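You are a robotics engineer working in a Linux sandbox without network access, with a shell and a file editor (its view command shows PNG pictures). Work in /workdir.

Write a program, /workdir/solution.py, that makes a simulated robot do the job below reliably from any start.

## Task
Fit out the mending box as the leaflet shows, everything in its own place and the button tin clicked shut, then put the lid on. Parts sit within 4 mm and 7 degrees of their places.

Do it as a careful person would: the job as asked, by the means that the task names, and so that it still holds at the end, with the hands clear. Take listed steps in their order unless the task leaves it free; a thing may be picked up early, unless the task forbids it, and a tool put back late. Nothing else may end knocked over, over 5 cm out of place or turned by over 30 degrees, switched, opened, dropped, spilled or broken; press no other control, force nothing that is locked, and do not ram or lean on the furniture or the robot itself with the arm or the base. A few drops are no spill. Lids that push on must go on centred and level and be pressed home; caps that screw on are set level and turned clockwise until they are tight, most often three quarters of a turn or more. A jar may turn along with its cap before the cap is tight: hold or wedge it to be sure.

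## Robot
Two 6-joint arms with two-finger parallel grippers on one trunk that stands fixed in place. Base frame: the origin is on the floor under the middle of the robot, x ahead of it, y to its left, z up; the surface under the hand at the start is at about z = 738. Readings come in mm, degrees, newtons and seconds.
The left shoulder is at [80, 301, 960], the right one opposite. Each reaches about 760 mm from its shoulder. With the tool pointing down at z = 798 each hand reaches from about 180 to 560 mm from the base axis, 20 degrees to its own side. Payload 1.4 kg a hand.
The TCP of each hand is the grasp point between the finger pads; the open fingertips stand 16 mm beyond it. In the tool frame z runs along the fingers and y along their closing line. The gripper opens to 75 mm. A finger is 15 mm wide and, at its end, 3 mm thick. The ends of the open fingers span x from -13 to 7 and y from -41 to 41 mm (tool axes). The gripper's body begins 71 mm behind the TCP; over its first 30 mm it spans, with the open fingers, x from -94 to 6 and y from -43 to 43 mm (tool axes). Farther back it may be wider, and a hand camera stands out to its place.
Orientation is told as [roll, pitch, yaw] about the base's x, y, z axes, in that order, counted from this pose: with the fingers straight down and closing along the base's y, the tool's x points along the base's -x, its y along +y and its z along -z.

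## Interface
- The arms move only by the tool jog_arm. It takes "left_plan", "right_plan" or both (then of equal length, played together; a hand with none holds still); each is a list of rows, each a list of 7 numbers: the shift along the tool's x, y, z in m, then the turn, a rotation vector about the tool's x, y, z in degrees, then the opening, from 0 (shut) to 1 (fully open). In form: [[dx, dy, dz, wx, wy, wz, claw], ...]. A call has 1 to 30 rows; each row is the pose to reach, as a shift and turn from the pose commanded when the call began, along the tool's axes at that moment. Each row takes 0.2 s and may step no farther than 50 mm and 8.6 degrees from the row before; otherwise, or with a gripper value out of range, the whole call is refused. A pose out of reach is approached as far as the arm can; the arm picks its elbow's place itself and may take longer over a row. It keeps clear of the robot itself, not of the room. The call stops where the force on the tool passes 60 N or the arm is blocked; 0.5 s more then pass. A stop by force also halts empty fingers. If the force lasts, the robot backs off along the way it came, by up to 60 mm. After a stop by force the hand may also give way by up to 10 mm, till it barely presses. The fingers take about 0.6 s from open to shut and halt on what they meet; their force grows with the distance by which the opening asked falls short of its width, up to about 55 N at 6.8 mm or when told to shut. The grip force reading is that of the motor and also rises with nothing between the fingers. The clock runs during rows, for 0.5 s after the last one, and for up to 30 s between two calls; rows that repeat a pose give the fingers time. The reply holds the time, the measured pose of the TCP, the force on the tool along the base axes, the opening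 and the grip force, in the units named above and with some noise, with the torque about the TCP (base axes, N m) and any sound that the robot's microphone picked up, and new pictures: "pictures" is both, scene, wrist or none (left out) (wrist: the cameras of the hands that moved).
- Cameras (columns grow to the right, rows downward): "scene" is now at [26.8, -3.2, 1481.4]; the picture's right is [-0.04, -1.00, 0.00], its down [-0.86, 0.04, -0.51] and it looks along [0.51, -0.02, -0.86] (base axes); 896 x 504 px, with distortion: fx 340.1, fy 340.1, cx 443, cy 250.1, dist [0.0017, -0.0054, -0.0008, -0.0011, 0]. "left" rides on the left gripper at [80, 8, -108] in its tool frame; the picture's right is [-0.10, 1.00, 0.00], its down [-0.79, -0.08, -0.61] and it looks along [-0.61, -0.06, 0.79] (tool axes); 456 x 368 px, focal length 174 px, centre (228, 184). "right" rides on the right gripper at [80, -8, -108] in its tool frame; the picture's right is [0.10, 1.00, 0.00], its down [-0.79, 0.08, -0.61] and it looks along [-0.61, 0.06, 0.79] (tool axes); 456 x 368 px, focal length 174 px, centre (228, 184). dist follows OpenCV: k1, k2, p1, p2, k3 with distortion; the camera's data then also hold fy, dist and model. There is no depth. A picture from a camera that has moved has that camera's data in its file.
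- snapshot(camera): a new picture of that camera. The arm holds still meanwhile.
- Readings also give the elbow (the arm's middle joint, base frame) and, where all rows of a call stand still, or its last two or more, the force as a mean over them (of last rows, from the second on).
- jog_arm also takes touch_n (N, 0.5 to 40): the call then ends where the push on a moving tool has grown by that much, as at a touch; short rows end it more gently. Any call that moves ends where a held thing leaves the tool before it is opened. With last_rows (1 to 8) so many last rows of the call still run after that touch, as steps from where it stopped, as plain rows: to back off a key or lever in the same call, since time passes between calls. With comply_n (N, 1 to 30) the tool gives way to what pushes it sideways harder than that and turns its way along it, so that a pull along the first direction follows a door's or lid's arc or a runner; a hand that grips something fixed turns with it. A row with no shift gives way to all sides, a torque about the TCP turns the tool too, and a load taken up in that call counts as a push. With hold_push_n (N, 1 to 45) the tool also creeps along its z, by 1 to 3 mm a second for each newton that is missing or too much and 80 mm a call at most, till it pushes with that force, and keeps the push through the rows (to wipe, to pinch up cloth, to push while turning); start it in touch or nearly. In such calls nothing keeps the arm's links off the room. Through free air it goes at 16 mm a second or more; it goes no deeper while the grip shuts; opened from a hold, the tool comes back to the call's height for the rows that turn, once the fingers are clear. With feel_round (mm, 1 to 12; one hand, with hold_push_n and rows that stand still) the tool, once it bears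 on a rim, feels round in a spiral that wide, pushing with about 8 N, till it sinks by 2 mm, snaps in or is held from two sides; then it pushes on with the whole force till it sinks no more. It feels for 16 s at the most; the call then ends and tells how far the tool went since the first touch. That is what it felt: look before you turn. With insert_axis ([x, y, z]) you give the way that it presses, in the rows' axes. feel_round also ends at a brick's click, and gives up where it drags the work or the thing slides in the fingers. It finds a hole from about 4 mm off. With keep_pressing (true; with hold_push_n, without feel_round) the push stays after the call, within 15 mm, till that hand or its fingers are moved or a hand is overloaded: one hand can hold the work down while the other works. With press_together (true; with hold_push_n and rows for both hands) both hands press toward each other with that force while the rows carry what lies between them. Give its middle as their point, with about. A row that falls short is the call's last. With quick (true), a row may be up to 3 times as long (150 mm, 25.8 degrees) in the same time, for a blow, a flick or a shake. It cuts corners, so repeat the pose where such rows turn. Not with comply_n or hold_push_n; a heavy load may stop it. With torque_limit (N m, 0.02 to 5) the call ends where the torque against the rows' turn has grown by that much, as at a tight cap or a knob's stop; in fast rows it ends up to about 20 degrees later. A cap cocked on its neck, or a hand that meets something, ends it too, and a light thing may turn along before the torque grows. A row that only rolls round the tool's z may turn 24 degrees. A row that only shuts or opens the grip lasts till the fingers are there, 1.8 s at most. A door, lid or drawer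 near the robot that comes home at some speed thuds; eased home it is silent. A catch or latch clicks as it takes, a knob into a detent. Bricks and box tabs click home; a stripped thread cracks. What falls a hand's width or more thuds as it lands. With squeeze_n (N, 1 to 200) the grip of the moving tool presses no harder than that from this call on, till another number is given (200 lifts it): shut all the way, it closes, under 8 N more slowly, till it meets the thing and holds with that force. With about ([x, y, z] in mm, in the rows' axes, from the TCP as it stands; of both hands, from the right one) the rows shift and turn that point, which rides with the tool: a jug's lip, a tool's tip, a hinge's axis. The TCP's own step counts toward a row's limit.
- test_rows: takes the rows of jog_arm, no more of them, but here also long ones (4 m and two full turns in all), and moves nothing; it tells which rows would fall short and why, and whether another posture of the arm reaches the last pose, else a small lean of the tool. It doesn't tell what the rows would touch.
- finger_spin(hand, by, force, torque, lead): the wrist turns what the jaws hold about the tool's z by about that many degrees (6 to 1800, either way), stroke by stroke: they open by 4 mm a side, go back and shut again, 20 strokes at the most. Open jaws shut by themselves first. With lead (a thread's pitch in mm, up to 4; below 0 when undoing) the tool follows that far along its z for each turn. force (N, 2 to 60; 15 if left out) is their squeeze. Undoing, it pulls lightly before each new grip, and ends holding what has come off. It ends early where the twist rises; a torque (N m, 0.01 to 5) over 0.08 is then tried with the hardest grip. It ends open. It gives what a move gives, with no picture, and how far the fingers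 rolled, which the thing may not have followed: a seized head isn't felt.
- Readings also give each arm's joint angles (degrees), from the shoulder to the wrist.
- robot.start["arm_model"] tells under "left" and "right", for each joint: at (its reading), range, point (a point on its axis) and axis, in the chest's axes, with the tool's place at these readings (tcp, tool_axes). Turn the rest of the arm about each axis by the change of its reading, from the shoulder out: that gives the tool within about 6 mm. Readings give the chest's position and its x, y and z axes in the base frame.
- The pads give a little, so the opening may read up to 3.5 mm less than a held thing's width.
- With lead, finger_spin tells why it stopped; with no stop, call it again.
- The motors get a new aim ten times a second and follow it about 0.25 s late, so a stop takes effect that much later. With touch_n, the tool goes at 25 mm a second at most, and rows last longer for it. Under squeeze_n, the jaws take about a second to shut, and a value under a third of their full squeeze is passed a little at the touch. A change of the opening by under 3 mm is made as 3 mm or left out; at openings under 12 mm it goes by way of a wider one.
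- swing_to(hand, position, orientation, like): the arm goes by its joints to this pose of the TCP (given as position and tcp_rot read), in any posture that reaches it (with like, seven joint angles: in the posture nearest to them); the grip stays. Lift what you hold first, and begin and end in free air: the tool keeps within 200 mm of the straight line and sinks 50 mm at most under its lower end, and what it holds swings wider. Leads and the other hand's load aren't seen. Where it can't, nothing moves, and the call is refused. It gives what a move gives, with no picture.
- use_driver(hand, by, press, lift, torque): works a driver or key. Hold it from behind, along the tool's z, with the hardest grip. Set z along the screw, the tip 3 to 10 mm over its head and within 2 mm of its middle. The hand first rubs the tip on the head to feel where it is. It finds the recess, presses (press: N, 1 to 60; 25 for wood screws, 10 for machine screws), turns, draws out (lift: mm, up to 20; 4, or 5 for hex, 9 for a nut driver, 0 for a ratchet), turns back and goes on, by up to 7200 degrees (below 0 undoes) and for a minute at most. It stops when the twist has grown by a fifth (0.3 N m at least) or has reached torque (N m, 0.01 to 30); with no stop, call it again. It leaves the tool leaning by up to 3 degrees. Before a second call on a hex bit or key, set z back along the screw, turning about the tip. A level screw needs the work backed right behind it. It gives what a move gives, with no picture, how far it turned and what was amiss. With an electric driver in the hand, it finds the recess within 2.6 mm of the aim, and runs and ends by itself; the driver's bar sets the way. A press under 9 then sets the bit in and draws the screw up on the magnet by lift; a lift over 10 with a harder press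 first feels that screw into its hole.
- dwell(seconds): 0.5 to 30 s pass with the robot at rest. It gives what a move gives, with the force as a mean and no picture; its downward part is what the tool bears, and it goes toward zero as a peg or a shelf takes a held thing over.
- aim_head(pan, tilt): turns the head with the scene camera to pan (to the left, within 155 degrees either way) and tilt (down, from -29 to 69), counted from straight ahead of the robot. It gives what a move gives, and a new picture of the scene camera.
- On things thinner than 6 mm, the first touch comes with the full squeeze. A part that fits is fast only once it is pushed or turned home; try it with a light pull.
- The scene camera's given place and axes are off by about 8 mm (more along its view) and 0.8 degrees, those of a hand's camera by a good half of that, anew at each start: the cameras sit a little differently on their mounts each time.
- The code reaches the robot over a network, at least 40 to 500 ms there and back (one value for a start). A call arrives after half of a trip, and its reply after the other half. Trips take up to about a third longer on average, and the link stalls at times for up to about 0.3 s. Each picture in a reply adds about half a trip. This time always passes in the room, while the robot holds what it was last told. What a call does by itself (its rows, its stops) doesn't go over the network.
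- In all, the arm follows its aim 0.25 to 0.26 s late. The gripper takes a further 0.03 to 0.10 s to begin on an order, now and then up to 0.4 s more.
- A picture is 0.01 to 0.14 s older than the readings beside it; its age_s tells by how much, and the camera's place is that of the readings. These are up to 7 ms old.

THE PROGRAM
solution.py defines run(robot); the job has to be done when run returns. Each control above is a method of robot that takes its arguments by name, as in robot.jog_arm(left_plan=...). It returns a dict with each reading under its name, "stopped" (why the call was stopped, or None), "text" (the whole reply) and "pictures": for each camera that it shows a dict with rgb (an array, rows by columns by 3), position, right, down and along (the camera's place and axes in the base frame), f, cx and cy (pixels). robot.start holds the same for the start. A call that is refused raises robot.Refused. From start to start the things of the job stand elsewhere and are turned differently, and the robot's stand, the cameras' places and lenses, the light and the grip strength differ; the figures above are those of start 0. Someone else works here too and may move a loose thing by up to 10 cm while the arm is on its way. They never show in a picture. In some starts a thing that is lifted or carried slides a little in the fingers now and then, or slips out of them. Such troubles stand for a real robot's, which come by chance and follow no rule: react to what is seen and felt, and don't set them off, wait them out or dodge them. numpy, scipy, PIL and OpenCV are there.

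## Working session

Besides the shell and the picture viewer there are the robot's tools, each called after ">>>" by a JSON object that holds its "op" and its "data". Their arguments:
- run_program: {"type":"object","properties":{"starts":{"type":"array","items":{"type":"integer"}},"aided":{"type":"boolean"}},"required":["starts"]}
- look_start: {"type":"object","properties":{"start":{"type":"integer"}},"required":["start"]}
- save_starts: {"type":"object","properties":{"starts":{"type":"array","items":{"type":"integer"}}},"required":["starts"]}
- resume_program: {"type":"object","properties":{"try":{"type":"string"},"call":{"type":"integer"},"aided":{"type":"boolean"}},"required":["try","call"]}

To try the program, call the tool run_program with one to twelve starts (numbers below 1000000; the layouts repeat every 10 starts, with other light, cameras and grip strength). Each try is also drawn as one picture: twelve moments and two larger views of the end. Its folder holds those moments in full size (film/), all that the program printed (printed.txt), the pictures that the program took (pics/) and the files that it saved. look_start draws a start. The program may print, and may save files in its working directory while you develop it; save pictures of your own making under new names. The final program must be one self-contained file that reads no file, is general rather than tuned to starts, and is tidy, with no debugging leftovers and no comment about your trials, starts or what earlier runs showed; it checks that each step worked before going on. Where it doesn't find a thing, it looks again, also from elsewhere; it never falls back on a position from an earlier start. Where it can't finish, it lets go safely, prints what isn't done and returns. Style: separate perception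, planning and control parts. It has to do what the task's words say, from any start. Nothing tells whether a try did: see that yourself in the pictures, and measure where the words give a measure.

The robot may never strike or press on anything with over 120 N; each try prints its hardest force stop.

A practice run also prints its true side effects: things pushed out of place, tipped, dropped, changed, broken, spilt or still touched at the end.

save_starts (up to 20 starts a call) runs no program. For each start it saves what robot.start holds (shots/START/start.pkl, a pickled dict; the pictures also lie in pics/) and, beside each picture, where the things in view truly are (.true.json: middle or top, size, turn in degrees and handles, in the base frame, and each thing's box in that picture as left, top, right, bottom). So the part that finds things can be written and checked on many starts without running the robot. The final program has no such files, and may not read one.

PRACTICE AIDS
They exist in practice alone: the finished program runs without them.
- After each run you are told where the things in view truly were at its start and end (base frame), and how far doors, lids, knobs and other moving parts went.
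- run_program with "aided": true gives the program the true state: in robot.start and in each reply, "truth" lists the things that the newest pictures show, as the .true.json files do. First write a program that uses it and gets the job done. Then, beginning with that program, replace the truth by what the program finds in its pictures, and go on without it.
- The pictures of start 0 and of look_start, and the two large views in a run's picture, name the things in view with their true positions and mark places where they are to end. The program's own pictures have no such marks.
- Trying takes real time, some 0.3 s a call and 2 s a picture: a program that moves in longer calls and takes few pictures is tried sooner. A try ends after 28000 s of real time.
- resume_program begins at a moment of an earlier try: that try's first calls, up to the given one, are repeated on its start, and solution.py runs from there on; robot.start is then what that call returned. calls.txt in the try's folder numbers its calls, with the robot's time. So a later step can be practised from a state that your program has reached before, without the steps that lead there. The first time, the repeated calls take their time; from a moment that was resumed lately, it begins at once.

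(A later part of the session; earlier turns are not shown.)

```bash
cd /workdir && cat src/e_world.py
```

```text
USUAL_TABLE = 740.0
LONG, LARGE = 80, 150
DOUBTFUL, SURE = 0.09, 0.25
ASKEW = 4.5

# How far a pose may be off, as three shifts and three turns; between the fingers they are along the tool's axes.
LOOSE, SEATED = (4, 4, 5, 10, 10, 10), (1.5, 1.5, 2.5, 3, 3, 3)
HELD, SLIPPED, SWIVELLED = (3, 1, 3, 0.15, 0.15, 0.15), (3, 1, 3, 1, 7, 1), (2, 2, 2, 6, 6, 6)


def resting(thing):
    slide = max(2 * thing.grain, 3.5)
    return slide, slide, 0.9, 0.3, 0.3, min(np.degrees(1.5 * slide / thing.reach), 12)


def best(bodies):
    return max(filter(None, bodies), key=lambda body: body.merit, default=None)


class World:
    """What is known about the things on the table, and how pictures add to it."""

    def __init__(self, start):
        self.calibration = Calibration(start)
        self.box = Thing("box", box_solids())
        self.table, self.top = USUAL_TABLE, (np.abs(MAP[..., :2] - (480, 50)) < (330, 680)).all(-1)
        self.balance = dict.fromkeys(("scene", *SIDES), 1)
        self.trays, self.furniture, self.steps, self.parts = [], [], [], []

    def fixed(self):
        return [thing for thing in (self.box, PLATFORM, *self.trays, *self.furniture) if thing.T is not None]

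    def known(self, but=None):
        return [part for part in self.parts if part.T is not None and (but is None or part.name != but.name)]

    def large(self):
        return [self.box] + self.trays + [part for part in self.known() if part.reach > LARGE]

    def neighbours(self, thing):
        return [part for part in self.known(thing) if part.reach <= LARGE]

    def ground(self, point):
        """The height of what lies under a point."""
        for holder in self.trays + [self.box] * bool(self.parts):
            if (np.abs(holder.inward(point)[:2]) < holder.bounds[0, 1, :2]).all():
                return self.table + holder.bounds[0, 1, 2] * holder.scale
        return self.table

    def seat(self, part):
        return self.box.T @ part.seat

    def at_seat(self, part):
        """Whether a part's pose is that of its seat, as nearly as it can be seen."""
        home = part.at(self.seat(part))
        return length((part.centre - home.centre) / (3.5, 3.5, 5)) < 1 and part.gap(part.T, home.T)[1] < min(6, 400 / part.reach)

    def lookouts(self):
        """Places over which to look for something that is missing, the likeliest first."""
        holders = self.trays[:1] + [self.box]
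        places = [holder.outward(np.multiply(holder.bounds[0, 1], corner)) for holder in holders
                  for corner in ((0.5, 0.5, 0), (-0.5, -0.5, 0), (0.6, -0.6, 0), (-0.6, 0.6, 0))]
        reached = np.min([np.linalg.norm((MAP - SHOULDERS[side])[..., :2], axis=-1) for side in SIDES], 0) < 700
        spread = MAP[::55, ::55][(self.top & reached & ~footprints(self.furniture + holders))[::55, ::55]]
        return places + sorted(spread, key=lambda place: length(place - holders[0].centre))

    # ---- views

    def view(self, reply, camera):
        view = View(reply["pictures"][camera], camera, reply)
        view.rgb = view.rgb * self.balance[camera]
        return self.place_camera(view)

    def place_camera(self, view):
        """Gives the view the camera pose and the hands that the readings imply."""
        view.T, view.spotter, view.hands = self.calibration.camera_pose(view), None, []
        for side in SIDES:
            tool = self.calibration.true_tool(side, tool_read(view.reply, side))
            view.hands.append(hand_body(round(view.reply[side + "_grip_width"])).at(tool))
            view.hands += limb_bodies(side, tool) if side != view.camera else []
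        return view

    def balance_colours(self, views):
        """Takes the colour cast of one camera from how it sees the lining of the empty box."""
        floor = self.box.outward(grid((120, 8), (70, 8), (0, 1)) + UP * FLOOR)
        seen = np.vstack([view.sample(view.project(floor)[None])[0][view.sees(floor, [self.box] + view.hands, 0.1)]
                          for view in views]) + 1
        cast = np.median(seen / seen.mean(1, keepdims=True), 0) * np.mean(PAINT["lining"]) / PAINT["lining"]
        self.balance[views[0].camera] = gains = np.float32(cast ** -0.7)
        for view in views:
            view.rgb, view.spotter = view.rgb * gains, None

    def spotter(self, view, thing):
        backdrop = [body for body in self.fixed() + self.known() if body.reach > LARGE and body.name != thing.name] + view.hands
        if view.spotter is None or view.spotter.backdrop != backdrop:
            view.spotter = Spotter(view, backdrop, self.table, self.top)
        return view.spotter

    def in_view(self, part, view):
        """The share of the part that the view shows."""
        return view.sees(part.samples(), self.fixed() + self.known(part) + view.hands, 5).mean()

    # ---- the box as the measuring mark

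    def overlooks_box(self, view):
        return view.eye[2] > self.table + 95 and length(view.eye - self.box.centre) < 480 and view.shows(view.project(self.box.centre))

    def register(self, view, swing=0.0, limit=40, least=0.35):
        """Fits the camera of a view to the box and learns from that; swing is how far its aim may be off."""
        expected = self.place_camera(view).T
        own = view.hands[0 if view.camera == "left" else -1] if view.camera in SIDES else None

        def sight():
            hands = [body.at(view.T @ inverse(expected) @ body.T) if body is own else body for body in view.hands]
            return view, self.box, self.known() + self.trays + hands

        def aim(x):
            view.T = moved(expected, turn=x, about=own.outward((-44, 0, -100)) if own else None)

        def arrange(x):
            view.T = moved(guess, *(x * spreads).reshape(2, 3))

        if swing:
            search(aim, grid(*[(swing, swing / 10)] * 3), sight())
        guess, spreads = view.T, np.repeat((10.0, 3.0) if swing else (4.0, 1.0), 3)
        _, covariance, outlines = fit(arrange, 6, lambda: [sight()], (8, 6, 4, 2) if swing else (5, 2))
        view.agreement = agreement(outlines, 30)
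        noise = 0.6 * covariance * np.outer(spreads, spreads) + np.diag(np.repeat((0.05, 0.01), 3)) ** 2
        view.surprise = self.calibration.learn(view, self.box, noise, limit) if view.agreement > least else np.inf
        self.move_box(self.calibration.box_pose)
        self.place_camera(view)
        view.registered = view.surprise < limit
        return view.registered

    def take_bearing(self, view):
        """Registers a view; if it does not fit, then either the arm is off or the box has moved."""
        covariance = self.calibration.covariance.copy()
        for distance, swing, least in ((0, 0, 0.35), (0.7, 0, 0.35), (3, 2, 0.4), (15, 7, 0.5)):
            self.calibration.box_may_have_moved(distance)
            if self.register(view, swing, least=least):
                return True
            self.calibration.arm_may_be_off(view.camera)
        self.calibration.covariance = covariance
        return False

    def move_box(self, T):
        for part in self.known():
            if part.seated:
                part.T = T @ inverse(self.box.T) @ part.T
        self.calibration.state[:4] = [*T[:3, 3], heading(T[:3, 0])]
        self.box.T, self.box.scale, self.table = self.calibration.box_pose, self.calibration.scale, T[2, 3]

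    # ---- poses of single things

    def fitted(self, thing, T, views, spreads, axes=np.eye(3)):
        """The thing in the pose near T at which its edges fall on those in the views, of which the last counts as true."""
        body, views = thing.at(T), [copy.copy(view) for view in views]
        centre, cameras = body.centre, [view.T for view in views]

        def arrange(x):
            body.T = moved(T, *(x[:6] * spreads).reshape(2, 3) @ axes.T, centre)
            for view, camera, shift in zip(views, cameras, x[6:].reshape(-1, 3)):
                view.T = moved(camera, shift * (0.25 if view.registered and views[-1].registered else 1.5))

        scenery = self.fixed() + self.known(thing)
        spans = (7, 5, 3, 2) if thing.reach > LONG else (3, 2) if views[-1].camera == "scene" else (6, 3, 2)
        outlines = fit(arrange, 3 + 3 * len(views), lambda: [(view, body, scenery + view.hands) for view in views], spans)[2]
        body.agreement = agreement(outlines, 4)
        body.support = (body.agreement - 0.3) * sum(map(len, outlines))
        return body

    def rated(self, body, views):
        """Notes on a fitted body how much of the pictures it explains, and how certain that makes it."""
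        areas = [Patch(self.spotter(view, body), body, body.centre, self.neighbours(body), 0).match(body.T)[:2]
                 for view in views if view.shows(view.project(body.centre))]
        explained, in_view = np.sum(areas + [(0, 0)], 0)
        if body.reach > LONG:
            explained = max(explained, in_view * (body.agreement - 0.45))
        solid = self.furniture + [part for part in self.neighbours(body) if part.certainty > SURE]
        if clearance(body.samples(), solid, 5).min() < -1:
            explained = min(explained, 0.4 * explained)
        body.merit = explained * (body.agreement + 0.15)
        body.certainty = body.merit / (in_view + 0.15 * body.reach ** 2)
        return body

    def rested(self, thing, T, view):
        """The nearest resting pose, at the same place in the view, and how many mm it differs from T."""
        ups = np.array([(rest @ thing.symmetries)[:, 2, :3] for rest in thing.rests]).reshape(-1, 3) @ T[:3, :3].T
        up, centre = ups[ups[:, 2].argmax()], thing.at(T).centre
        T = moved(T, turn=unit(np.cross(up, UP)) * angle_between(up, UP), about=centre)
        drop, ray = self.ground(centre) - thing.at(T).foot, unit(centre - view.eye)
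        shift = np.r_[ray[:2] * drop * ray[2] / max(ray[2] ** 2, 0.3), drop]
        return moved(T, shift), np.hypot(drop, np.radians(angle_between(up, UP)) * min(thing.reach, 40))

    def refined(self, thing, T, views):
        """The thing fitted and rated near T: at rest on the ground, unless the pictures show that it leans or lies higher."""
        level, off = self.rested(thing, T, views[-1])
        still = self.rated(self.fitted(thing, level, views, resting(thing)), views)
        if off > ASKEW or len(views) > 1:
            free = self.rated(self.fitted(thing, T if off > ASKEW else still.T, views, LOOSE), views)
            if self.rested(thing, free.T, views[-1])[1] > ASKEW and free.merit > still.merit + (off <= ASKEW) * 0.1 * abs(still.merit):
                return free
        return still

    def spotted(self, thing, views, area):
        """The best match for the thing within an area of the table, as seen in the last view; None if there is none."""
        spotter, others, matches = self.spotter(views[-1], thing), self.neighbours(thing), []
        ways = thing.ways_to_rest(np.degrees(3 * thing.grain / thing.reach))
        middle = np.mean([thing.at(rest).centre[2] - thing.at(rest).foot for rest in thing.rests])
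        for place in spotter.places(thing, self.table + middle + 3, others, area, 5 if thing.reach < LARGE else 8):
            patch = Patch(spotter, thing, place, others, max(0.55 * thing.reach, 12))
            foot = [*place[:2], self.ground(place) if isinstance(thing, Part) else self.table]
            found = sorted((patch.match(thing.standing(way, foot)) for way in ways), key=lambda match: -match[0])
            matches += [match for k, match in enumerate(found[:12]) if all(
                thing.gap(match[2], better[2])[1] > 40 for better in found[:k])]
        bodies, least = [], 0
        for gain, _, T in sorted(matches, key=lambda match: -match[0]):
            if gain > least and len(bodies) < 5 and (area & round_about([thing.at(T).centre], 15)).any():
                bodies.append(self.refined(thing, T, views))
                least = max(least, gain * (0.45 if bodies[-1].agreement > 0.6 else 0.15))
        return best(bodies)

    def review(self, part, views):
        """Fits a loose part anew to the views that show it, and forgets its place if it is not there."""
        shares = [self.in_view(part, view) for view in views]
        views = [view for view, share in zip(views, shares) if share > 0.3]
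        if not views:
            return False
        body = self.refined(part, part.T, views)
        if body.certainty < (SURE if body.agreement < 0.65 else DOUBTFUL):
            body = best([body, self.spotted(part, views, round_about([part.centre], part.reach + 20))])
        if body.agreement < 0.6 and len(views) > 1:
            ray = unit(views[-1].eye - body.centre)
            body = best([body] + [self.refined(part, moved(body.T, ray * nearer), views) for nearer in (9, 18, 30)])
        if part.turns == ROUND and not part.reversible and self.rested(part, body.T @ part.flip, views[-1])[1] < ASKEW:
            body = best([body, self.refined(part, body.T @ part.flip, views)])
        if body.certainty > DOUBTFUL:
            part.T, part.certainty = body.T, body.certainty
        elif max(shares) > 0.6:
            part.forget()
        return body.certainty > DOUBTFUL

    def search_for(self, parts, views):
        """Looks for parts in the last view, the plainest first, and keeps each match that is better than what was known."""
        for part in sorted(parts, key=lambda part: -part.reach + {"black": 11, "white": 12}.get(part.paint, 0)):
            area = grown(self.top, 12 if part.reach < LONG else -20) & ~footprints(self.furniture) & ~round_about(part.examined, 22)
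            body = self.spotted(part, views, area)
            if body and any(length(body.centre - place) < 12 for place in part.examined):
                continue
            if body and body.certainty > max(part.certainty, DOUBTFUL):
                part.T, part.certainty = body.T, body.certainty

    def notch_side(self, part, views):
        """Above zero if a divider's notch shows where its pose has it, below zero if it shows at the other end."""
        evidence = 0.0
        for view in views:
            face = 2.1 * np.sign(part.inward(view.eye)[1])
            spots = np.array([[[(end * part.notch + x, face, z) for x in np.arange(-8, 8.1)] for z in np.arange(13, 20.1)]
                              for end in (1, -1)])
            points = part.outward(spots.reshape(-1, 3))
            rows = view.sees(points, self.fixed() + self.known(part) + view.hands, 1).reshape(spots.shape[:3]).all((0, 2))
            if rows.sum() > 2:
                strips = np.log(view.sample(view.project(points)[None]).reshape(spots.shape)[:, rows] + 20)
                profile = np.median(strips - strips[:, :, [0, 1, -2, -1]].mean(2, keepdims=True), 1)
                evidence -= np.diff(np.linalg.norm(profile, axis=-1)[:, 4:-4].max(1))[0]
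        return evidence

    def in_hand(self, part, tool, views):
        """The held part fitted to the views, or None if they do not show it between the fingers."""
        def better(body, starts, spreads):
            rival = max((self.fitted(part, T, views, spreads, tool[:3, :3]) for T in starts), key=lambda b: b.agreement)
            return rival if rival.agreement > body.agreement + 0.05 else body

        ray = unit(part.centre - views[-1].eye)
        body = self.fitted(part, part.T, views, HELD, tool[:3, :3])
        body = better(body, [moved(part.T, ray * far) for far in (-4, 4)], HELD)
        body = better(body, [body.T], SLIPPED)
        if part.swivels:
            pinch, level = carry(body.T, part.pinches[0][0]), body.T[:3, :3].T
            starts = [moved(body.T, turn=turn, about=pinch) for turn in np.vstack([0 * UP, 9 * ring(6), 20 * ring(10)]) @ level]
            body = max((self.fitted(part, T, views, SWIVELLED, tool[:3, :3]) for T in starts), key=lambda b: b.support)
        if body.agreement < 0.6:
            slips = [moved(part.T, turn=tool[:3, 1] * angle, about=carry(tool, (0, 0, 8))) for angle in
                     np.array([-1, -0.6, -0.35, -0.15, 0.15, 0.35, 0.6, 1]) * min(2400 / part.reach, 70)]
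            slips += [moved(part.T, way * far) for way in (-UP, tool[:3, 0], -tool[:3, 0]) for far in (6, 13)]
            body.agreement += 0.05
            body = better(body, slips, SLIPPED)
        return body if body.agreement > 0.35 else None

    def seen_through(self, body, views):
        """The share of the edges that a body in the box would hide and that the views show all the same."""
        shown, scenery = [np.zeros(6)], self.fixed() + self.known(body)
        behind = [self.box] + [part for part in self.neighbours(body) if length(part.centre - body.centre) < body.reach]
        for view, thing in itertools.product(views, behind):
            outline = Outline(view, thing, scenery + view.hands)
            if len(outline):
                outline.match(2)
                sides = view.rays(np.vstack([outline.pixels + 1.5 * side * outline.normals for side in (-1, 1)]))
                points = thing.outward(outline.points)
                covered = (trace([body], view.eye, sides)[0].reshape(2, -1) < np.linalg.norm(points - view.eye, axis=1)).all(0)
                shown.append(outline.confirmed()[covered])
        return np.concatenate(shown).mean()

    def check_seat(self, part, views):
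        """Notes and returns whether the views show the part in its place."""
        seat = self.seat(part)
        home, astray = self.fitted(part, seat, views, SEATED), self.fitted(part, part.T, views, LOOSE)
        body = astray if astray.agreement > home.agreement + 0.12 else home
        shown = body.agreement > max(self.seen_through(body, views) + 0.15, 0.25)
        part.T, part.seated = body.T if shown else part.T, shown and self.at_seat(body)
        return part.seated

    # ---- the table as a whole

    def mapped(self, views, feature, height=0):
        """The cells of the table's map in which any of the views shows a feature."""
        spotters = [self.spotter(view, self.box) for view in views]
        return np.any([spotter.mapped(getattr(spotter, feature), self.table + height) for spotter in spotters], 0)

    def find_top(self, views):
        """Maps the table's top from views of the head's camera."""
        bare, taken = grown(grown(self.mapped(views, "bare"), -9), 9), footprints(self.large())
        values = np.select([taken, bare, self.mapped(views, "vivid"), self.mapped(views, "clear")], [2, 1, 0.1, -0.25], -0.01)
        self.top = best_rectangle(values, self.box.centre)
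        for view in views:
            view.spotter = None

    def find_large(self, thing, views):
        return best(self.spotted(thing, [view], grown(self.top, -60)) for view in views)

    def find_box(self, views):
        box = self.find_large(self.box, views)
        if box is None:
            return False
        self.calibration.box_may_have_moved(30)
        self.move_box(raised(box.T, self.table - box.T[2, 3]))
        return sum(self.register(view, 2, np.inf) for view in views) > 0

    def find_box_again(self, views):
        """Looks whether the box has been moved farther than the hands' cameras can follow."""
        self.calibration.box_may_have_moved(3)
        if not any([self.register(view, 1, least=0.5) for view in views]):
            box = self.find_large(self.box, views)
            if box and box.agreement > 0.35:
                self.calibration.box_may_have_moved(10)
                T = max((box.T, box.T @ spin(180)), key=lambda T: T[:3, 0] @ self.box.T[:3, 0])
                self.move_box(raised(T, self.table - T[2, 3]))
                for view in views:
                    self.register(view, 2)

    def survey(self, views):
        """Once the box is found, finds the other large things in views of the head's camera."""
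        self.steps = leaflet_steps(self.box.scale)
        self.parts, self.trays, self.furniture = sum(self.steps, []), [], []
        lid = self.find_large(self.parts[-1], [self.place_camera(view) for view in views])
        if lid:
            self.parts[-1].T, self.parts[-1].certainty = lid.T, DOUBTFUL
        self.find_notions_tray(views)
        self.find_top(views)
        self.find_plain_tray(views)
        self.find_furniture(views)

    def find_notions_tray(self, views):
        tray = Thing("notions tray", notions_tray_solids(), self.box.scale)
        tray.grain = 8.0
        tray = self.find_large(tray, views)
        if tray is None:
            return
        self.trays = [tray]
        fittings = Thing(tray.name, tray.solids[5:], tray.scale)
        tray.T = max((tray.T, tray.T @ spin(180)), key=lambda T: self.fitted(fittings, T, views, resting(fittings)).agreement)
        tray.T = self.fitted(tray, tray.T, views, resting(tray)).T

    def find_plain_tray(self, views):
        """The other tray is known by having the colour of the first."""
        alike = self.mapped(views, "like_tray", TRAY_FLOOR) & grown(self.top, -10) & ~grown(footprints(self.trays + [self.box]), 15)
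        for cells in pieces(grown(alike, -5), 45)[:1]:
            middle, size, angle = cv2.minAreaRect(np.float32(cells[:, :2]))
            if min(size) > 150:
                self.trays.append(Body("tray", tray_solids(np.add(size, 10) / 2), pose((*middle, self.table), UP * angle)))

    def find_furniture(self, views):
        """What is large and not yet known is the leaflet, if it has no vivid colours, or else a basket."""
        hidden = covered(views[0].on_level(views[0].project(body.outward(body.corners)), self.table) for body in self.large())
        bare = grown(grown(self.mapped(views, "bare"), -13), 13)
        unknown = grown(self.top & self.mapped(views, "clear") & ~bare & ~grown(hidden, 6), -20)
        vivid = self.mapped(views, "vivid")
        for cells in pieces(grown(unknown, -30), 30):
            area = grown(grown(covered([cells]), 45) & unknown, 20)
            leaflet = vivid[area].mean() < 0.06 and best(self.leaflet_behind(MAP[area], views[::step]) for step in (1, -1))
            self.furniture.append(leaflet or Body("basket", basket_solids(corners_of(MAP[area])), pose(UP * self.table)))

    def leaflet_behind(self, cells, views):
        """The leaflet that hides these cells, if it is one: it stands on their longest side that faces the robot."""
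        corners = corners_of(cells)
        inward = np.cross(UP, np.roll(corners, -1, 0) - corners)
        T = spin(heading(inward[inward[:, 0].argmax()]))
        xs, ys, _ = (cells @ T[:3, :3]).T
        foot = ys[xs < xs.min() + 25]
        leaflet = Body("leaflet", leaflet_solids(), T @ pose((xs.min(), (foot.min() + foot.max()) / 2, self.table)))

        def arrange(x):
            leaflet.T, leaflet.scale = T @ pose((8 * x[0], 8 * x[1], 0), (0, 2 * x[2], 2 * x[3])), scale + 0.03 * x[4]

        sights = [(view, leaflet, self.fixed() + view.hands) for view in views]
        for reach in (8, 5):
            T, scale = leaflet.T, leaflet.scale
            search(arrange, grid((0.6 * reach, 0.75), (reach, 0.75), (0, 1), (reach, 1), (reach / 2, 0.66)), sights[0])
        T, scale = leaflet.T, leaflet.scale
        leaflet.merit = agreement(fit(arrange, 5, lambda: sights, (6, 4, 2))[2], 4)
        return leaflet if abs(leaflet.scale - 1) < 0.25 and leaflet.merit > 0.3 else None
```

```bash
cd /workdir && cat src/f_planning.py
```

```text
# ======================================================================================
# Planning
# ======================================================================================

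CEILING = 88.0
APART = 42.0
REGRIP = 5.0
PLAY = 11.0

# How far beyond the TCP a pinch may lie, and what counts against that.
DEPTHS = ((3, 0.0), (8, 0.2), (12, 1.2), (18, 5.0))


def other(side):
    return SIDES[side == "left"]


def arm_bodies(side, tool):
    return [hand_body(FULL_OPENING).at(tool)] + limb_bodies(side, tool)


def drawn_in(side, azimuth, roll=0.0):
    """The pose of a hand that is held high and near its shoulder."""
    return joint_frames(side, (azimuth, 3, 102, 68, 0, roll))[-1]


def off_platform(tool, points):
    """The tool's pose, shifted ahead as far as keeps some points of it off the edge of the robot's own platform."""
    (_, _, low), (front, side, high) = PLATFORM.bounds[0]
    xs, ys, zs = carry(tool, points).T
    nearness = np.minimum(np.interp(zs, (low - 30, low - 10, high + 15, high + 45), (0, 1, 1, 0)), (side + 45 - np.abs(ys)).clip(0) / 30)
    return moved(tool, (((front + 20 - xs).clip(0) * nearness).max(), 0, 0))


class Grips:
    """Ways to hold a part: poses of the tool in the part's frame, with the width held and what counts against each."""

    def __init__(self, grips):
        self.poses, self.widths, self.flaws = map(np.array, zip(*grips))

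    @classmethod
    def of(cls, part):
        grips, body = [], part.at(np.eye(4))
        for rank, (point, closing, width) in enumerate(part.pinches):
            for y in (closing, -closing)[:1 + (part.turns != ROUND)]:
                pinch = pose(point)
                pinch[:3, :3] = np.c_[np.cross(y, np.roll(y, 1)), y, np.roll(y, 1)]
                for angle, (depth, flaw) in itertools.product(np.arange(0, 360, 7.5), DEPTHS):
                    grip = pinch @ pose(turn=(0, angle, 0)) @ pose(-UP * depth)
                    touches = body.distance(carry(grip, [(0, width / 2 - 1.5, min(depth, 12))]), 5)[0] < 0.5
                    if touches and body.distance(carry(grip, hand_points(round(width) + 8)), 5).min() > 2:
                        hidden = max(52 - angle_between(carry(grip, CAMERA.middle) - point, UP), 0) * part.swivels
                        grips.append((grip, width, flaw + 0.5 * rank + hidden / 10))
        return cls(grips)


class Station:
    """A pose in which a part is taken up or put down; onward is the cost of getting it from there to its seat."""

    def __init__(self, T, mouth=0.0, onward=np.inf):
        self.T, self.mouth, self.onward, self.costs = T, mouth, onward, None


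class Planner:
    """Chooses grips, places, viewpoints and paths. Its costs are about 1 for each slight risk."""

    def __init__(self, world):
        self.world, self.grips, self.random = world, {}, np.random.default_rng(0)

    def grips_for(self, part):
        if part.name not in self.grips:
            self.grips[part.name] = Grips.of(part)
        return self.grips[part.name]

    # ---- grips

    def rate(self, part, station, side, grips, without=None):
        """For each grip, the cost and the pose of the best way to have the hand at a station."""
        tools = (station.T @ part.symmetries)[None] @ grips.poses[:, None]
        tilt, slant = np.degrees(np.arccos(-tools[..., 2, 2].clip(-1, 1))), np.degrees(np.abs(tools[..., 2, 1]))
        some = np.nonzero((tilt < 80) & (slant < np.minimum(slant.min(1, keepdims=True) + 4, 35)))
        costs = np.full(tilt.shape, np.inf)
        above = tools[some] + np.outer([0, 0, station.mouth + 15, 0], [0, 0, 0, 1])
        room = np.minimum(*(self.world.calibration.room(side, poses) for poses in (tools[some], above)))
        costs[some] = np.where(room > 0.3, 5 / (room.clip(0) + 1) + (tilt[some] / 45) ** 2 + (slant[some] / 15) ** 2, np.inf)
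        for width in np.unique(grips.widths):
            some = np.nonzero(np.isfinite(costs) & (grips.widths == width)[:, None])
            if len(some[0]):
                costs[some] += self.tightness(tools[some], round(width + PLAY / 2), (part, without))
        return costs.min(1), tools[np.arange(len(tools)), costs.argmin(1)]

    def tightness(self, tools, opening, ignored):
        """The cost of how near a hand in each of some poses, and on its way down there, comes to things."""
        world, hand = self.world, hand_points(opening)
        leeway = 1 + np.linalg.norm(hand - (0, 0, 10), axis=1) / 45
        points = carry_all(tools, hand)
        floor = np.minimum(clearance(points, world.trays, 15), points[..., 2] - world.table)
        bodies = [body for body in world.fixed() + world.known() if body not in world.trays and body not in ignored]
        beside = clearance(points, bodies, 25)
        beside[:, ::3] = np.minimum(beside[:, ::3], clearance(points[:, ::3] + UP * 25, bodies, 25))
        beside = np.minimum(beside, clearance(points + UP * 65, [PLATFORM] + world.furniture, 25))
        floor, beside = (np.where(gaps < limit, gaps / leeway, 15).min(1) for gaps, limit in ((floor, 15), (beside, 25)))
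        return np.where((floor > 0.5) & (beside > -1), 3 / (floor.clip(0) + 0.5) + 18 / (beside.clip(-1) + 1.6) - 1.2, np.inf)

    def risk(self, part, tool, width):
        return self.tightness(tool[None], round(width + PLAY / 2), (part,))[0]

    def opening_for(self, part, tool, width):
        """The opening that leaves the fingers the most room between a part and its neighbours."""
        plays = np.array([1.8, 1.4, 1, 0.75, 0.5]) * PLAY
        openings = np.minimum(width + plays, FULL_OPENING).round()
        return openings[np.argmin([self.tightness(tool[None], opening, (part,))[0] + 30 / play for opening, play in zip(openings, plays)])]

    def costs_at(self, part, station, without=None):
        """The cost of each grip at a station, for each hand."""
        if station.costs is None:
            station.costs, station.tools = map(np.array, zip(*(
                self.rate(part, station, side, self.grips_for(part), without) for side in SIDES)))
        return station.costs

    # ---- routes of parts

    def free_spots(self, part):
        """Places on the table and its trays that have the most room round them."""
        world = self.world
        things = [Body("", [solid], tray.T, tray.scale) for tray in world.trays for solid in tray.solids[1:]]
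        room = room_within(grown(world.top, -25) & ~footprints([world.box, PLATFORM] + things + world.furniture + world.known(part)))
        reaches = np.array([np.linalg.norm((MAP - SHOULDERS[side])[..., :2], axis=-1) for side in SIDES])
        merit = np.where((room > part.reach + 5) & (reaches.min(0) < 600) & (reaches.min(0) > 200),
                         np.minimum(room, 70) - 0.2 * reaches.max(0).clip(520, 750), -np.inf)
        spots = []
        while len(spots) < 7 and np.isfinite(merit.max()):
            spot = MAP[np.unravel_index(merit.argmax(), merit.shape)]
            merit[np.linalg.norm(MAP - spot, axis=-1) < 110] = -np.inf
            spots.append(spot + UP * world.ground(spot))
        return spots

    def resting_places(self, part):
        """Poses in which a part can be put down; a large one only has room where it came from."""
        if part.reach > LARGE:
            return [part.origin] * (part.origin is not None)
        return [part.standing(way, spot) for spot in self.free_spots(part) for way in part.ways_to_rest(45)]

    def stopovers(self, part, seat):
        """Stations at which a part can be put down and taken anew on the way to its seat."""
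        world, flaws = self.world, self.grips_for(part).flaws
        stations = [Station(world.seat(twin), twin.mouth) for twin in world.parts
                    if part.notch and twin.notch and twin is not part and not twin.seated]
        if part.paint != "ply":
            stations = [Station(T) for T in self.resting_places(part)]
        for _ in range(3):
            onward = np.min([self.costs_at(part, station) + station.onward for station in stations + [seat]], 0)
            for station in stations:
                station.onward = (station.costs + flaws + onward).min() + REGRIP
        return stations

    def dumps(self, part):
        """Stations at which to be rid of a held part: at rest if that can be, or else as it is held."""
        anyhow = [part.standing(spin(turn) @ part.T, spot) for spot in self.free_spots(part) for turn in range(0, 360, 45)]
        return [Station(T, 0.0, 0.0) for T in self.resting_places(part)] + [Station(T, 0.0, 50.0) for T in anyhow]

    def seat_station(self, part):
        return Station(self.world.seat(part), part.mouth, 0.0)

    def pick(self, part, aside=False):
        """How to take a part up to get it to its seat, or else aside: the cost, hand, tool pose, width and stations ahead."""
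        start, seat, grips = Station(part.T), self.seat_station(part), self.grips_for(part)
        taking, stations = self.costs_at(part, start) + grips.flaws, [seat][aside:]
        if not np.isfinite(taking).any():
            return np.inf, None, None, None, []
        totals = taking + self.costs_at(part, seat)
        if aside or totals.min() > taking.min() + (seat.costs + grips.flaws).min() + REGRIP:
            stations += [station for station in self.stopovers(part, seat) if part.gap(station.T, part.T)[0] > 20 + 100 * aside]
            totals = taking + np.min([station.costs + station.onward for station in stations] + [taking + np.inf], 0)
        chance = self.random.random(totals.shape) * part.failures
        hand, grip = np.unravel_index((totals + chance).argmin(), totals.shape)
        return totals[hand, grip], SIDES[hand], start.tools[hand, grip], grips.widths[grip], stations

    def put(self, part, side, grip, width, stations):
        """Where to put a part as it is now held: the cost, the station and the tool's pose there."""
        choice = np.inf, None, None
        for station in sorted(stations, key=lambda station: station.onward):
            if station.onward < choice[0]:
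                (cost,), (tool,) = self.rate(part, station, side, Grips([(grip, width, 0)]))
                choice = min(choice, (cost + station.onward, station, tool), key=lambda option: option[0])
        return choice

    def difficulty(self, part, without=None):
        """The least cost of taking a part up at all."""
        return (self.costs_at(part, Station(part.T), without) + self.grips_for(part).flaws).min()

    def hindrance(self, part):
        """A loose part that had better be moved before this one is taken, if there is one."""
        cost, culprit = min(self.difficulty(part), 60), None
        for neighbour in self.world.neighbours(part) if cost > 3 * REGRIP else ():
            if not neighbour.seated and length(neighbour.centre - part.centre) < part.reach + neighbour.reach + 110:
                detour = self.difficulty(part, neighbour) + 2 * REGRIP
                if detour < cost and detour + self.difficulty(neighbour) < cost:
                    cost, culprit = detour + self.difficulty(neighbour), neighbour
        return culprit

    def press(self, part):
        """The hand, and its pose, to bear on the middle of a lid with shut fingers."""
        top = pose(UP * part.corners[:, 2].max() * part.scale)
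        fingers = Grips((top @ spin(turn) @ pose(turn=(0, 180 + tilt, 0)) @ pose((-1, 0, -15)), 0, 0)
                        for tilt in range(-50, 51, 5) for turn in range(0, 360 // part.turns, 15))
        options = [(*self.rate(part, Station(self.world.seat(part)), side, fingers), side) for side in SIDES]
        costs, tools, side = min(options, key=lambda option: option[0].min())
        return side, tools[costs.argmin()] if np.isfinite(costs.min()) else None

    # ---- viewpoints

    def viewpoint(self, side, tools, body, eyes=(), margin=18.0, busy=()):
        """A pose from which a hand's camera sees a body well, and differently from some eyes, with its cost.

        tools are the present poses of both hands; if the other one cannot make way, busy are the poses that it will take.
        """
        world, mount, count = self.world, self.world.calibration.mounts[side], 900
        low, high = np.transpose([(-25, 25), (115, 190), (-40, 40), (-105, 105), (-0.4, 0.4), (-0.7, -0.2), (140, 260)])
        draws = self.random.uniform(low, high, (count, 7))
        turns = Rotation.from_euler("ZYX", draws[:, :3] + (heading(body.centre - SHOULDERS[side]), 0, 0), degrees=True)
        distance = draws[:, 6] + margin + 90 * (np.arange(count) % 5 == 0)
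        poses = np.tile(np.eye(4), (count, 1, 1))
        poses[:, :3, :3] = (turns * Rotation.from_euler("z", draws[:, 3:4], degrees=True)).as_matrix()
        aims = carry(mount, unit(np.c_[draws[:, 4:6], np.ones(count)]) * distance[:, None])
        poses[:, :3, 3] = body.centre - np.einsum("nij,nj->ni", poses[:, :3, :3], aims)
        points, lenses = carry_all(poses, hand_points(FULL_OPENING)), carry_all(poses, mount[None, :3, 3])[:, 0]
        arm = [limb for tool in busy for limb in arm_bodies(other(side), tool)]
        feasible = ((world.calibration.room(side, poses) > 4) & (points[..., 2].min(1) > world.table + CEILING + margin - 18)
                    & (clearance(points, world.fixed() + world.known(), margin).min(1) >= margin)
                    & (clearance(points, arm, APART + 25).min(1) >= APART + 25))
        rays = unit(lenses - body.centre)
        joints = joints_for(side, poses)
        costs = distance / 60 + np.abs(joints - joints_for(side, tools[side])).max(1) / 120 + (-OUTWARD[side] * joints[:, 0] / 45).clip(0) ** 3
        costs += sum(2.5 * np.abs(rays @ unit(eye - body.centre)) ** 3 for eye in eyes) + 6 * np.maximum(0.6 - rays[:, 2], 0)
        hiding = [thing for thing in world.fixed() + world.known() if thing.name != body.name] + arm
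        sizes = np.ptp(body.corners, axis=0)
        faces = np.abs(rays @ body.T[:3, :3]) @ (sizes.min() / sizes)
        marks = body.samples()
        if busy:
            marks = np.vstack([marks + 6 * unit(marks - body.centre), body.outward(np.vstack([8 * ring(9), 8 * ring(9) + 12 * UP]))])
        options = [(costs[k] - 1.5 * min(faces[k], 1) + 5 * (1 - unhidden(marks, lenses[k], hiding, 5).mean()), poses[k])
                   for k in np.argsort(np.where(feasible, costs - 1.5 * faces, np.inf))[:min(feasible.sum(), 45)]
                   if self.limb_room(side, poses[k], arm) > 20]
        options.sort(key=lambda option: option[0])
        return next((option for option in options[:8] if not busy or self.path(
            side, tools, option[1], hand_points(FULL_OPENING))[1] > 18), (np.inf, None))

    # ---- paths

    def limb_room(self, side, tool, arm):
        """How far the forearm and wrist stay from the other arm and the furniture."""
        joints = np.array([frame[:3, 3] for frame in joint_frames(side, joints_for(side, tool))])
        points = np.vstack([np.linspace(joints[2], joints[3], 7), joints[4]])
        return min(clearance(points, arm, 150).min() - APART, clearance(points, self.world.furniture, 100).min()) - 42

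    def path(self, side, tools, goal, points):
        """Poses that take a hand over the things to its goal, and the room that they leave.

        points lie on the hand and on what it holds, in the tool's frame.
        """
        world, arm = self.world, arm_bodies(other(side), tools[other(side)])
        ends = [joints_for(side, T) for T in (tools[side], goal)]
        near = [drawn_in(side, joints[0], joints[5]) for joints in ends]

        def aloft(T, ceiling):
            return off_platform(raised(T, max(world.table + ceiling - carry(T, points)[:, 2].min(), 0)), points)

        def room(poses):
            hand = carry_all(np.array(poses), points)
            beside = clearance(hand, world.furniture + [PLATFORM], 25).min(1)
            allowance = np.max([25 - beside[k] - 0.15 * np.abs(hand - hand[k]).max((1, 2)) for k in (0, -1)], 0)
            return min((beside + allowance.clip(0)).min(), clearance(hand, arm, APART + 25).min() - APART,
                       *(self.limb_room(side, T, arm) for T in poses[::-2]))

        options = []
        for ceiling, detour in ((CEILING, []), (1.7 * CEILING, []), (CEILING, near[:1]), (CEILING, near[1:]), (CEILING, near)):
            stops = [joints_for(side, T) for T in (aloft(tools[side], ceiling), *detour, aloft(goal, ceiling))]
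            poses = [tools[side], aloft(tools[side], ceiling)]
            for a, b in zip(stops, stops[1:]):
                poses += [aloft(joint_frames(side, q)[-1], ceiling) for q in np.linspace(a, b, 2 + int(np.abs(a - b).max() / 4))[1:-1]]
            poses += [aloft(goal, ceiling), goal]
            options.append((poses, room(poses)))
            if options[-1][1] > 18:
                break
        return max(options, key=lambda option: option[1])
```

```bash
cd /workdir && cat src/b_models.py
```

```text
# ======================================================================================
# Models of the robot and of the things, the things at nominal size
# ======================================================================================

PAINT = {
    "table": (109, 124, 106), "tray": (70, 74, 78), "lining": (160, 146, 120), "walnut": (130, 84, 48),
    "beech": (195, 155, 100), "ply": (215, 188, 138), "oak": (130, 94, 58), "hole": (34, 22, 12), "hand": (55, 54, 52),
    "white": (200, 195, 185), "yellow": (205, 165, 35), "red": (160, 38, 34), "green": (42, 106, 48), "blue": (44, 76, 155),
    "black": (38, 38, 36), "purple": (104, 58, 135), "cap": (240, 236, 224), "gold": (185, 145, 55), "silver": (210, 208, 205),
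    "grey": (125, 123, 120), "crimson": (168, 50, 52), "orange": (222, 98, 44), "pink": (222, 132, 165), "tin": (50, 105, 145),
    "buttons": (135, 125, 100), "paper": (215, 210, 203), "basket": (185, 180, 160), "dull gold": (92, 52, 16),
    "dull silver": (90, 88, 86),
}
METALS, MOTLEY = ("gold", "silver"), ("buttons",)

# The six joints that move, each counted about its own axis.
SHOULDERS = {"left": np.array([60.0, 300.0, 960.0]), "right": np.array([60.0, -300.0, 960.0])}
OUTWARD = {"left": 1, "right": -1}
JOINT_OFFSETS = ((0, 0, 0), (20, 0, 0), (0, 0, 264), (-60, 0, 245), (0, 0, 73.9), (0, 0, 0))
JOINT_AXES = np.eye(3)[[2, 1, 1, 1, 0, 2]]
JOINT_LIMITS = np.array([[-120, -80, 19, -86, -84, -116], [120, 116, 168, 86, 84, 116]])
WRIST_TO_TCP = np.array([44.0, 0.0, 166.4])
FULL_OPENING = 75.0


def joint_frames(side, joints):
    """The frame of each joint and, last, that of the tool."""
    frames = [pose(SHOULDERS[side])]
    for offset, axis, angle in zip(JOINT_OFFSETS, JOINT_AXES, joints):
        frames.append(frames[-1] @ pose(offset, axis * angle))
    return frames[1:] + [frames[-1] @ pose(WRIST_TO_TCP)]


def joints_for(side, tools):
    """Joint angles for a tool pose or an array of them; out of reach the elbow comes out straight."""
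    x, z = tools[..., :3, 0], tools[..., :3, 2]
    wrist = tools[..., :3, 3] - tools[..., :3, :3] @ WRIST_TO_TCP - SHOULDERS[side]
    out = unit(wrist * [1, 1, 0])
    pitch = np.arctan2((z * out).sum(-1), z[..., 2]) % (2 * np.pi)
    far, high = (wrist * out).sum(-1) - 20 - 73.9 * np.sin(pitch), wrist[..., 2] - 73.9 * np.cos(pitch)
    upper, fore = 264.0, np.hypot(60, 245)
    bend = np.arccos(np.clip((far ** 2 + high ** 2 - upper ** 2 - fore ** 2) / (2 * upper * fore), -1, 1))
    shoulder = np.arctan2(far, high) - np.arctan2(fore * np.sin(bend), upper + fore * np.cos(bend))
    elbow = bend + np.arctan2(60, 245)
    level = out * np.cos(pitch)[..., None] - UP * np.sin(pitch)[..., None]
    return np.degrees(np.stack([np.arctan2(out[..., 1], out[..., 0]), shoulder, elbow, pitch - shoulder - elbow,
                                np.arcsin(np.clip((z * np.cross(out, UP)).sum(-1), -1, 1)),
                                np.arctan2((np.cross(level, x) * z).sum(-1), (level * x).sum(-1))], -1))


def reachable(side, tool):
    """The tool pose itself, or else a near one that the joints allow."""
    joints = joints_for(side, tool)
    allowed = np.clip(joints, *JOINT_LIMITS)
    return tool if (joints == allowed).all() else joint_frames(side, allowed)[-1]


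# Sections through a finger, from its tip: z, the x of its back and its thickness. Its front is straight.
FINGER = ((15, -4.3, 2.3), (3, -15.5, 4.1), (-14, -25.8, 7.5), (-42, -49.7, 19.4), (-54, -92, 24.3), (-65, -92, 25.2))
FINGER_FRONT = 6.5


def finger_solids(opening):
    return [Hull([(x, sign * (opening / 2 + y), z) for z, back, thick in pair for x in (back, FINGER_FRONT)
                  for y in (0, thick)], "hand") for sign in (-1, 1) for pair in zip(FINGER, FINGER[1:])]


def palm_solids(opening):
    half = max(opening / 2 + 26, 44)
    return [block((-94, 6), (-half, half), (-74, -62), "hand"), block((-94, 0), (-44, 44), (-100, -74), "hand"),
            Round((-170, -100), 30, "hand", at=(-44, 0))]


@functools.lru_cache(maxsize=None)
def hand_body(opening):
    return Body("hand", finger_solids(opening) + palm_solids(opening))


CAMERA = block((75, 99), (-20, 20), (-130, -106), "hand")


@functools.lru_cache(maxsize=None)
def hand_points(opening):
    """Points all over a hand and its camera, the closest together at the fingertips."""
    heights, backs, thicknesses = np.transpose(FINGER[::-1])
    points = []
    for z, count in ((15, 3), (9, 4), (3, 4), (-5, 5), (-14, 5), (-23, 5), (-32, 5), (-42, 5), (-54, 7)):
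        xs = np.linspace(np.interp(z, heights, backs), FINGER_FRONT, count)
        section = [(x, np.interp(z, heights, thicknesses)) for x in xs] + [(x, 0) for x in xs[[0, -1]] if z < 0]
        points += [(x, sign * (opening / 2 + y), z) for x, y in section for sign in (-1, 1)]
    plate, palm, wrist = palm_solids(opening)
    points += itertools.product(np.linspace(-94, 6, 5), np.linspace(-1, 1, 5) * plate.corners[:, 1].max(), [-62])
    return np.vstack([points, palm.corners, wrist.corners[::7], CAMERA.corners])


LIMBS = [Body("limb", [Round((-30, size + 30), radius, "hand")]) for size, radius in ((264, 45), (252, 42), (74, 38))]
LIMBS.append(Body("limb", [CAMERA, block((0, 75), (-15, 15), (-135, -95), "hand")]))


def limb_bodies(side, tool):
    """The upper arm, forearm, wrist and camera for a pose of the tool."""
    frames = joint_frames(side, joints_for(side, tool))
    return [limb.at(T) for limb, T in zip(LIMBS, (frames[1], frames[2] @ pose(turn=(0, -13.8, 0)), frames[3], tool))]


# The box's frame: x to the right as the leaflet draws it, y to the back, z up from the table.
FLOOR, SHOULDER, LIP = 10.0, 45.7, 52.4
SPINDLES = dict(zip(("white", "yellow", "red", "green", "blue", "black"), ((x, 53) for x in (-111, -69, -21, 21, 69, 111))))
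SOCKETS = {"green": (-20, -3), "purple": (20, -3)}
PEGS = {"gold": (-110, -3), "silver": (-70, -3)}
TIN_RING, CUSHION_RING, MUSHROOM_SOCKET, TAPE_FRAME = (0, -52), (-90, -52), (90, -11), (90, -58)
LONG_SLOT, SHORT_SLOTS = 20, (-45, 45)
TRAY_FLOOR, LEAFLET_WIDTH = 6.0, 430.0
ROUND = 48


def frame_solids(inner, outer, zs, paint, at=(0, 0)):
    """Four walls round a rectangle, given by its inner and outer half sizes."""
    x, y = at
    return [wall for s in (-1, 1) for wall in (
        block((x + s * inner[0], x + s * outer[0]), (y - outer[1], y + outer[1]), zs, paint),
        block((x - outer[0], x + outer[0]), (y + s * inner[1], y + s * outer[1]), zs, paint))]


def box_solids():
    solids = [block((-135, 135), (-85, 85), (0, FLOOR), "lining")]
    solids += frame_solids((135, 85), (145, 95), (0, SHOULDER), "walnut")
    solids += frame_solids((135, 85), (137.8, 87.6), (SHOULDER, LIP), "walnut")
    solids += frame_solids((26.3, 10.6), (30.3, 14.6), (FLOOR, 21.5), "beech", TAPE_FRAME)
    for end, rib in itertools.product((-1, 1), (np.array([3.9, 6.2]), np.array([-3.9, -6.2]))):
        solids.append(block((end * 135, end * 129.3), LONG_SLOT + rib, (FLOOR, 51.6), "walnut"))
        solids += [block(x + rib, (end * 85, end * 79.3), (FLOOR, 51.6), "walnut") for x in SHORT_SLOTS]
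    for colour, at in SPINDLES.items():
        solids += [Round((FLOOR, FLOOR + 0.3), 10.6, colour, at=at), Round((FLOOR, 42.8), 3, "beech", at=at)]
    for colour, at in zip(("gold", "grey"), PEGS.values()):
        solids += [Round((FLOOR, FLOOR + 0.3), 11.8, colour, at=at), Round((FLOOR, 56), 5.4, "beech", at=at)]
    solids += [Round((FLOOR, 27), 11.8, colour, 8.9, at) for colour, at in SOCKETS.items()]
    return solids + [Round((FLOOR, 29.5), 12.9, "beech", 10.7, MUSHROOM_SOCKET),
                     Round((FLOOR, 18), 26.9, "beech", 23.4, TIN_RING), Round((FLOOR, 18), 29.2, "beech", 25.8, CUSHION_RING)]


def lid_solids():
    return (frame_solids((128.8, 78), (145, 95), (37, 40.2), "walnut") + frame_solids((140, 90), (145, 95), (0, 37), "walnut")
            + [block((-128.8, 128.8), (-10.4, 10.4), (37, 40.2), "walnut"), block((-35, 35), (-6.7, 6.7), (40.2, 64), "beech")])


def divider_solids(half, notches, notched, whole):
    """A divider that is notched between two heights and whole between two others."""
    ends = np.reshape([-half, *(x + side for x in notches for side in (-3, 3)), half], (-1, 2))
    return [block((-half, half), (-2.1, 2.1), whole, "ply")] + [block(xs, (-2.1, 2.1), notched, "ply") for xs in ends]


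def tray_solids(half):
    inner = np.subtract(half, 3)
    return [block(*np.outer(inner, (-1, 1)), (0, TRAY_FLOOR), "tray")] + frame_solids(inner, half, (0, 12.5), "tray")


def notions_tray_solids():
    stands = [Round((TRAY_FLOOR, 17.4), radius, "oak", radius - 2.4, (-36.6, y)) for y, radius in ((97.5, 12.2), (30, 13.2), (-37.4, 12.2))]
    return tray_solids((159, 139)) + stands + [Round((TRAY_FLOOR, 34.5), 5.5, "beech", at=(-113, y)) for y in (30, -104.7)]


def basket_solids(outline):
    out = unit(outline - outline.mean(0))
    return [Hull(np.vstack([outline - 12 * out, outline + 6 * out + UP * 120]), "basket")]


def leaflet_solids():
    tent = [(x, y, z) for x, z in ((0, 0), (0.365, 0.63), (0.3, 0)) for y in (-0.5, 0.5)]
    return [Hull(np.multiply(tent, LEAFLET_WIDTH), "paper")]


def lathe(profile, paint):
    return [Round((low[0], high[0]), (low[1], high[1]), paint) for low, high in zip(profile, profile[1:])]


class Thing(Body):
    """A body that stands on the table.

    rests are the tilts about its x at which it stays put, the usual one first. It looks the same in
    so many turns about its z, and upside down if it is reversible.
    """

    def __init__(self, name, solids, scale=1.0, paint=None, rests=(0,), turns=1, reversible=False):
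        super().__init__(name, solids, None, scale, paint)
        self.rests, self.turns, self.reversible = [pose(turn=(tilt, 0, 0)) for tilt in rests], turns, reversible
        self.flip = moved(np.eye(4), turn=(180, 0, 0), about=self.middle * scale)
        self.symmetries = np.array([way @ spin(360 * k / turns) for way in (np.eye(4), self.flip)[:1 + reversible] for k in range(turns)])
        self.grain = float(np.clip(np.ptp(self.corners, axis=0).min() / 10, self.reach / 55, 10).clip(1.3))
        self.certainty = 0.0

    def standing(self, T, place):
        """The pose, turned like T, in which it stands on a place."""
        body = self.at(T)
        return moved(T, np.subtract(place, [*body.centre[:2], body.foot]))

    def likest(self, T, other):
        """Of the poses that look like T, the one turned most like another."""
        poses = T @ self.symmetries
        return poses[np.einsum("nij,ij->n", poses[:, :3, :3], other[:3, :3]).argmax()]

    def gap(self, T, other):
        """How far its middle is shifted, and how far it is turned, between two poses."""
        turn = difference(self.likest(T, other), other)[3:]
        turn = np.cross(turn, other[:3, 2]) if self.turns == ROUND else turn
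        return length(self.at(T).centre - self.at(other).centre), length(turn)

    def ways_to_rest(self, step):
        """Its different resting orientations, at most so many degrees apart."""
        ways = []
        for rest, angle in itertools.product(self.rests, np.linspace(0, 360, 4 * int(np.ceil(90 / step)), endpoint=False)):
            T = spin(angle) @ rest
            if not ways or np.einsum("nij,mij->nm", (T @ self.symmetries)[:, :3, :3], np.array(ways)[:, :3, :3]).max() < 1 + 2 * np.cos(np.radians(step / 2)):
                ways.append(T)
        return ways


class Part(Thing):
    """A thing that belongs in the box.

    seat is its pose in the box and mouth the height above that at which it enters its holder.
    Each pinch is a point to grip it at, the direction in which the fingers close and its width there.
    notch is the x of a notch that makes its ends differ. A lid is pushed on, and may have to click.
    What swivels can turn any way in the fingers.
    """

    def __init__(self, name, solids, scale, seat, mouth, pinches, squeeze=22, notch=None, lid=False, clicks=False, swivels=False, **looks):
        super().__init__(name, solids, scale, **looks)
        self.notch, self.lid, self.clicks, self.swivels = notch, lid, clicks, swivels
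        self.last_seen, self.origin, self.examined, self.letdowns = None, None, [], []
        self.seat, self.mouth, self.squeeze = moved(seat, seat[:3, 3] * (scale - 1)), mouth * scale, squeeze
        self.pinches = [(np.multiply(point, scale), np.array(closing, float), width * scale) for point, closing, width in pinches]
        self.seated, self.failures, self.trouble = False, 0, "its turn did not come"

    def forget(self):
        self.last_seen = self.last_seen if self.T is None else self.centre
        self.T, self.certainty, self.seated = None, 0.0, False


def round_part(name, solids, scale, place, mouth, heights, width, level=FLOOR, **more):
    pinches = [((0, 0, height), (0, 1, 0), width) for height in heights]
    return Part(name, solids, scale, pose((*place, level)), mouth, pinches, turns=ROUND, **more)


def divider(name, solids, scale, seat, offsets, **more):
    pinches = [((x, 0, 30), (0, 1, 0), 4) for x in offsets]
    return Part(name, solids, scale, seat, LIP - FLOOR, pinches, squeeze=35, **more)


def reel(colour, scale):
    solids = [Round((4.3, 47.7), 12.2, colour), Round((0, 4.3), 12.9, "beech", 4.4), Round((47.7, 52), 12.9, "beech", 4.4),
              Round((0.3, 51.7), 4.4, "hole")]
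    return round_part(colour + " reel", solids, scale, SPINDLES[colour], 35, (43, 34, 26), 26, rests=(0, 90), reversible=True, squeeze=40)


def needle_case(colour, scale):
    solids = [Round((0, 45.6), 7.6, colour)] + lathe([(45.6, 8.2), (59.2, 8.2), (63, 6.3)], "cap")
    return round_part(colour + " needle case", solids, scale, SOCKETS[colour], 17, (50, 40, 30), 16, rests=(0, 90))


def thimble(metal, scale):
    solids = [Round((0, 1.6), 9.8, metal, 7.45), Round((0.3, 1.6), 7.45, "dull " + metal)] + lathe([(1.6, 9.4), (20.1, 7.7), (22, 4.5)], metal)
    return round_part(metal + " thimble", solids, scale, PEGS[metal], 20, (10, 13), 18.5, level=38.8, rests=(0, 94, 180), squeeze=16)


def tape_measure(scale):
    rim = carry(spin(7.5), ring(24))
    rim *= 25.5 / (np.abs(rim) ** 3.5).sum(1, keepdims=True) ** (1 / 3.5)
    solids = [Hull(np.vstack([rim - UP * 9.1, rim + UP * 9.1]), "pink"), Round((-9.3, 9.3), 11.1, "cap")]
    pinches = [((0, 11, 0), (0, 0, 1), 18), ((0, 4, 0), (1, 0, 0), 50), ((0, 0, 2), (1, 0, 0), 50)]
    return Part("tape measure", solids, scale, pose((*TAPE_FRAME, FLOOR + 25.2), (90, 0, 0)), 11.5, pinches,
                rests=(90, 0), turns=4, reversible=True, squeeze=18)


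def leaflet_steps(scale):
    """The parts, step by step as the leaflet has them put in."""
    tin = [Round((0, 43.8), 22.5, "tin", 19.4), Round((1, 45.5), 19.4, "buttons")]
    cushion = [Dome(17.3, 27.2, 26.25, 26.7, "crimson"), Round((0, 17.3), 25.2, "beech")]
    mushroom = [Dome(47.1, 47.1, 21.1, 16, "orange"), Round((42.6, 47.1), (20.6, 21.1), "orange"), Round((0, 42.6), 9.1, "beech")]
    return [
        [divider("long divider", divider_solids(134.3, SHORT_SLOTS, (21, 42), (0, 21)), scale,
                 pose((0, LONG_SLOT, FLOOR)), (0, 22, 70, 100), turns=2)],
        [divider(f"short divider {k + 1}", divider_solids(84.3, [LONG_SLOT], (0, 21), (21, 42)), scale,
                 pose((x, 0, FLOOR), (0, 0, 90)), (-8, -35, 46, -60, 62), notch=LONG_SLOT)
         for k, x in enumerate(SHORT_SLOTS)],
        [reel(colour, scale) for colour in SPINDLES],
        [needle_case(colour, scale) for colour in SOCKETS] + [thimble(metal, scale) for metal in PEGS],
        [round_part("button tin", tin, scale, TIN_RING, 8, (34, 38), 44.5, rests=(0, 90), squeeze=16),
         round_part("pin cushion", cushion, scale, CUSHION_RING, 8, (27, 30), 52, rests=(0, 90), squeeze=16)],
        [round_part("tin lid", lathe([(0, 26.15), (11.2, 26), (12.6, 23)], "silver"), scale, TIN_RING, 11, (6, 8), 52,
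                    level=FLOOR + 37, squeeze=16, lid=True, clicks=True)],
        [round_part("darning mushroom", mushroom, scale, MUSHROOM_SOCKET, 19.5, (47,), 42, rests=(0, 75), squeeze=40, swivels=True), tape_measure(scale)],
        [Part("box lid", lid_solids(), scale, pose((0, 0, SHOULDER)), LIP - SHOULDER,
              [((x, 0, 57), (0, 1, 0), 13.4) for x in (0, 12, 22)], squeeze=55, lid=True, turns=2)],
    ]


PLATFORM = Body("platform", [block((-300, 152), (-400, 400), (840, 894), "hand"), Round((894, 1250), 25, "hand")], np.eye(4))
```

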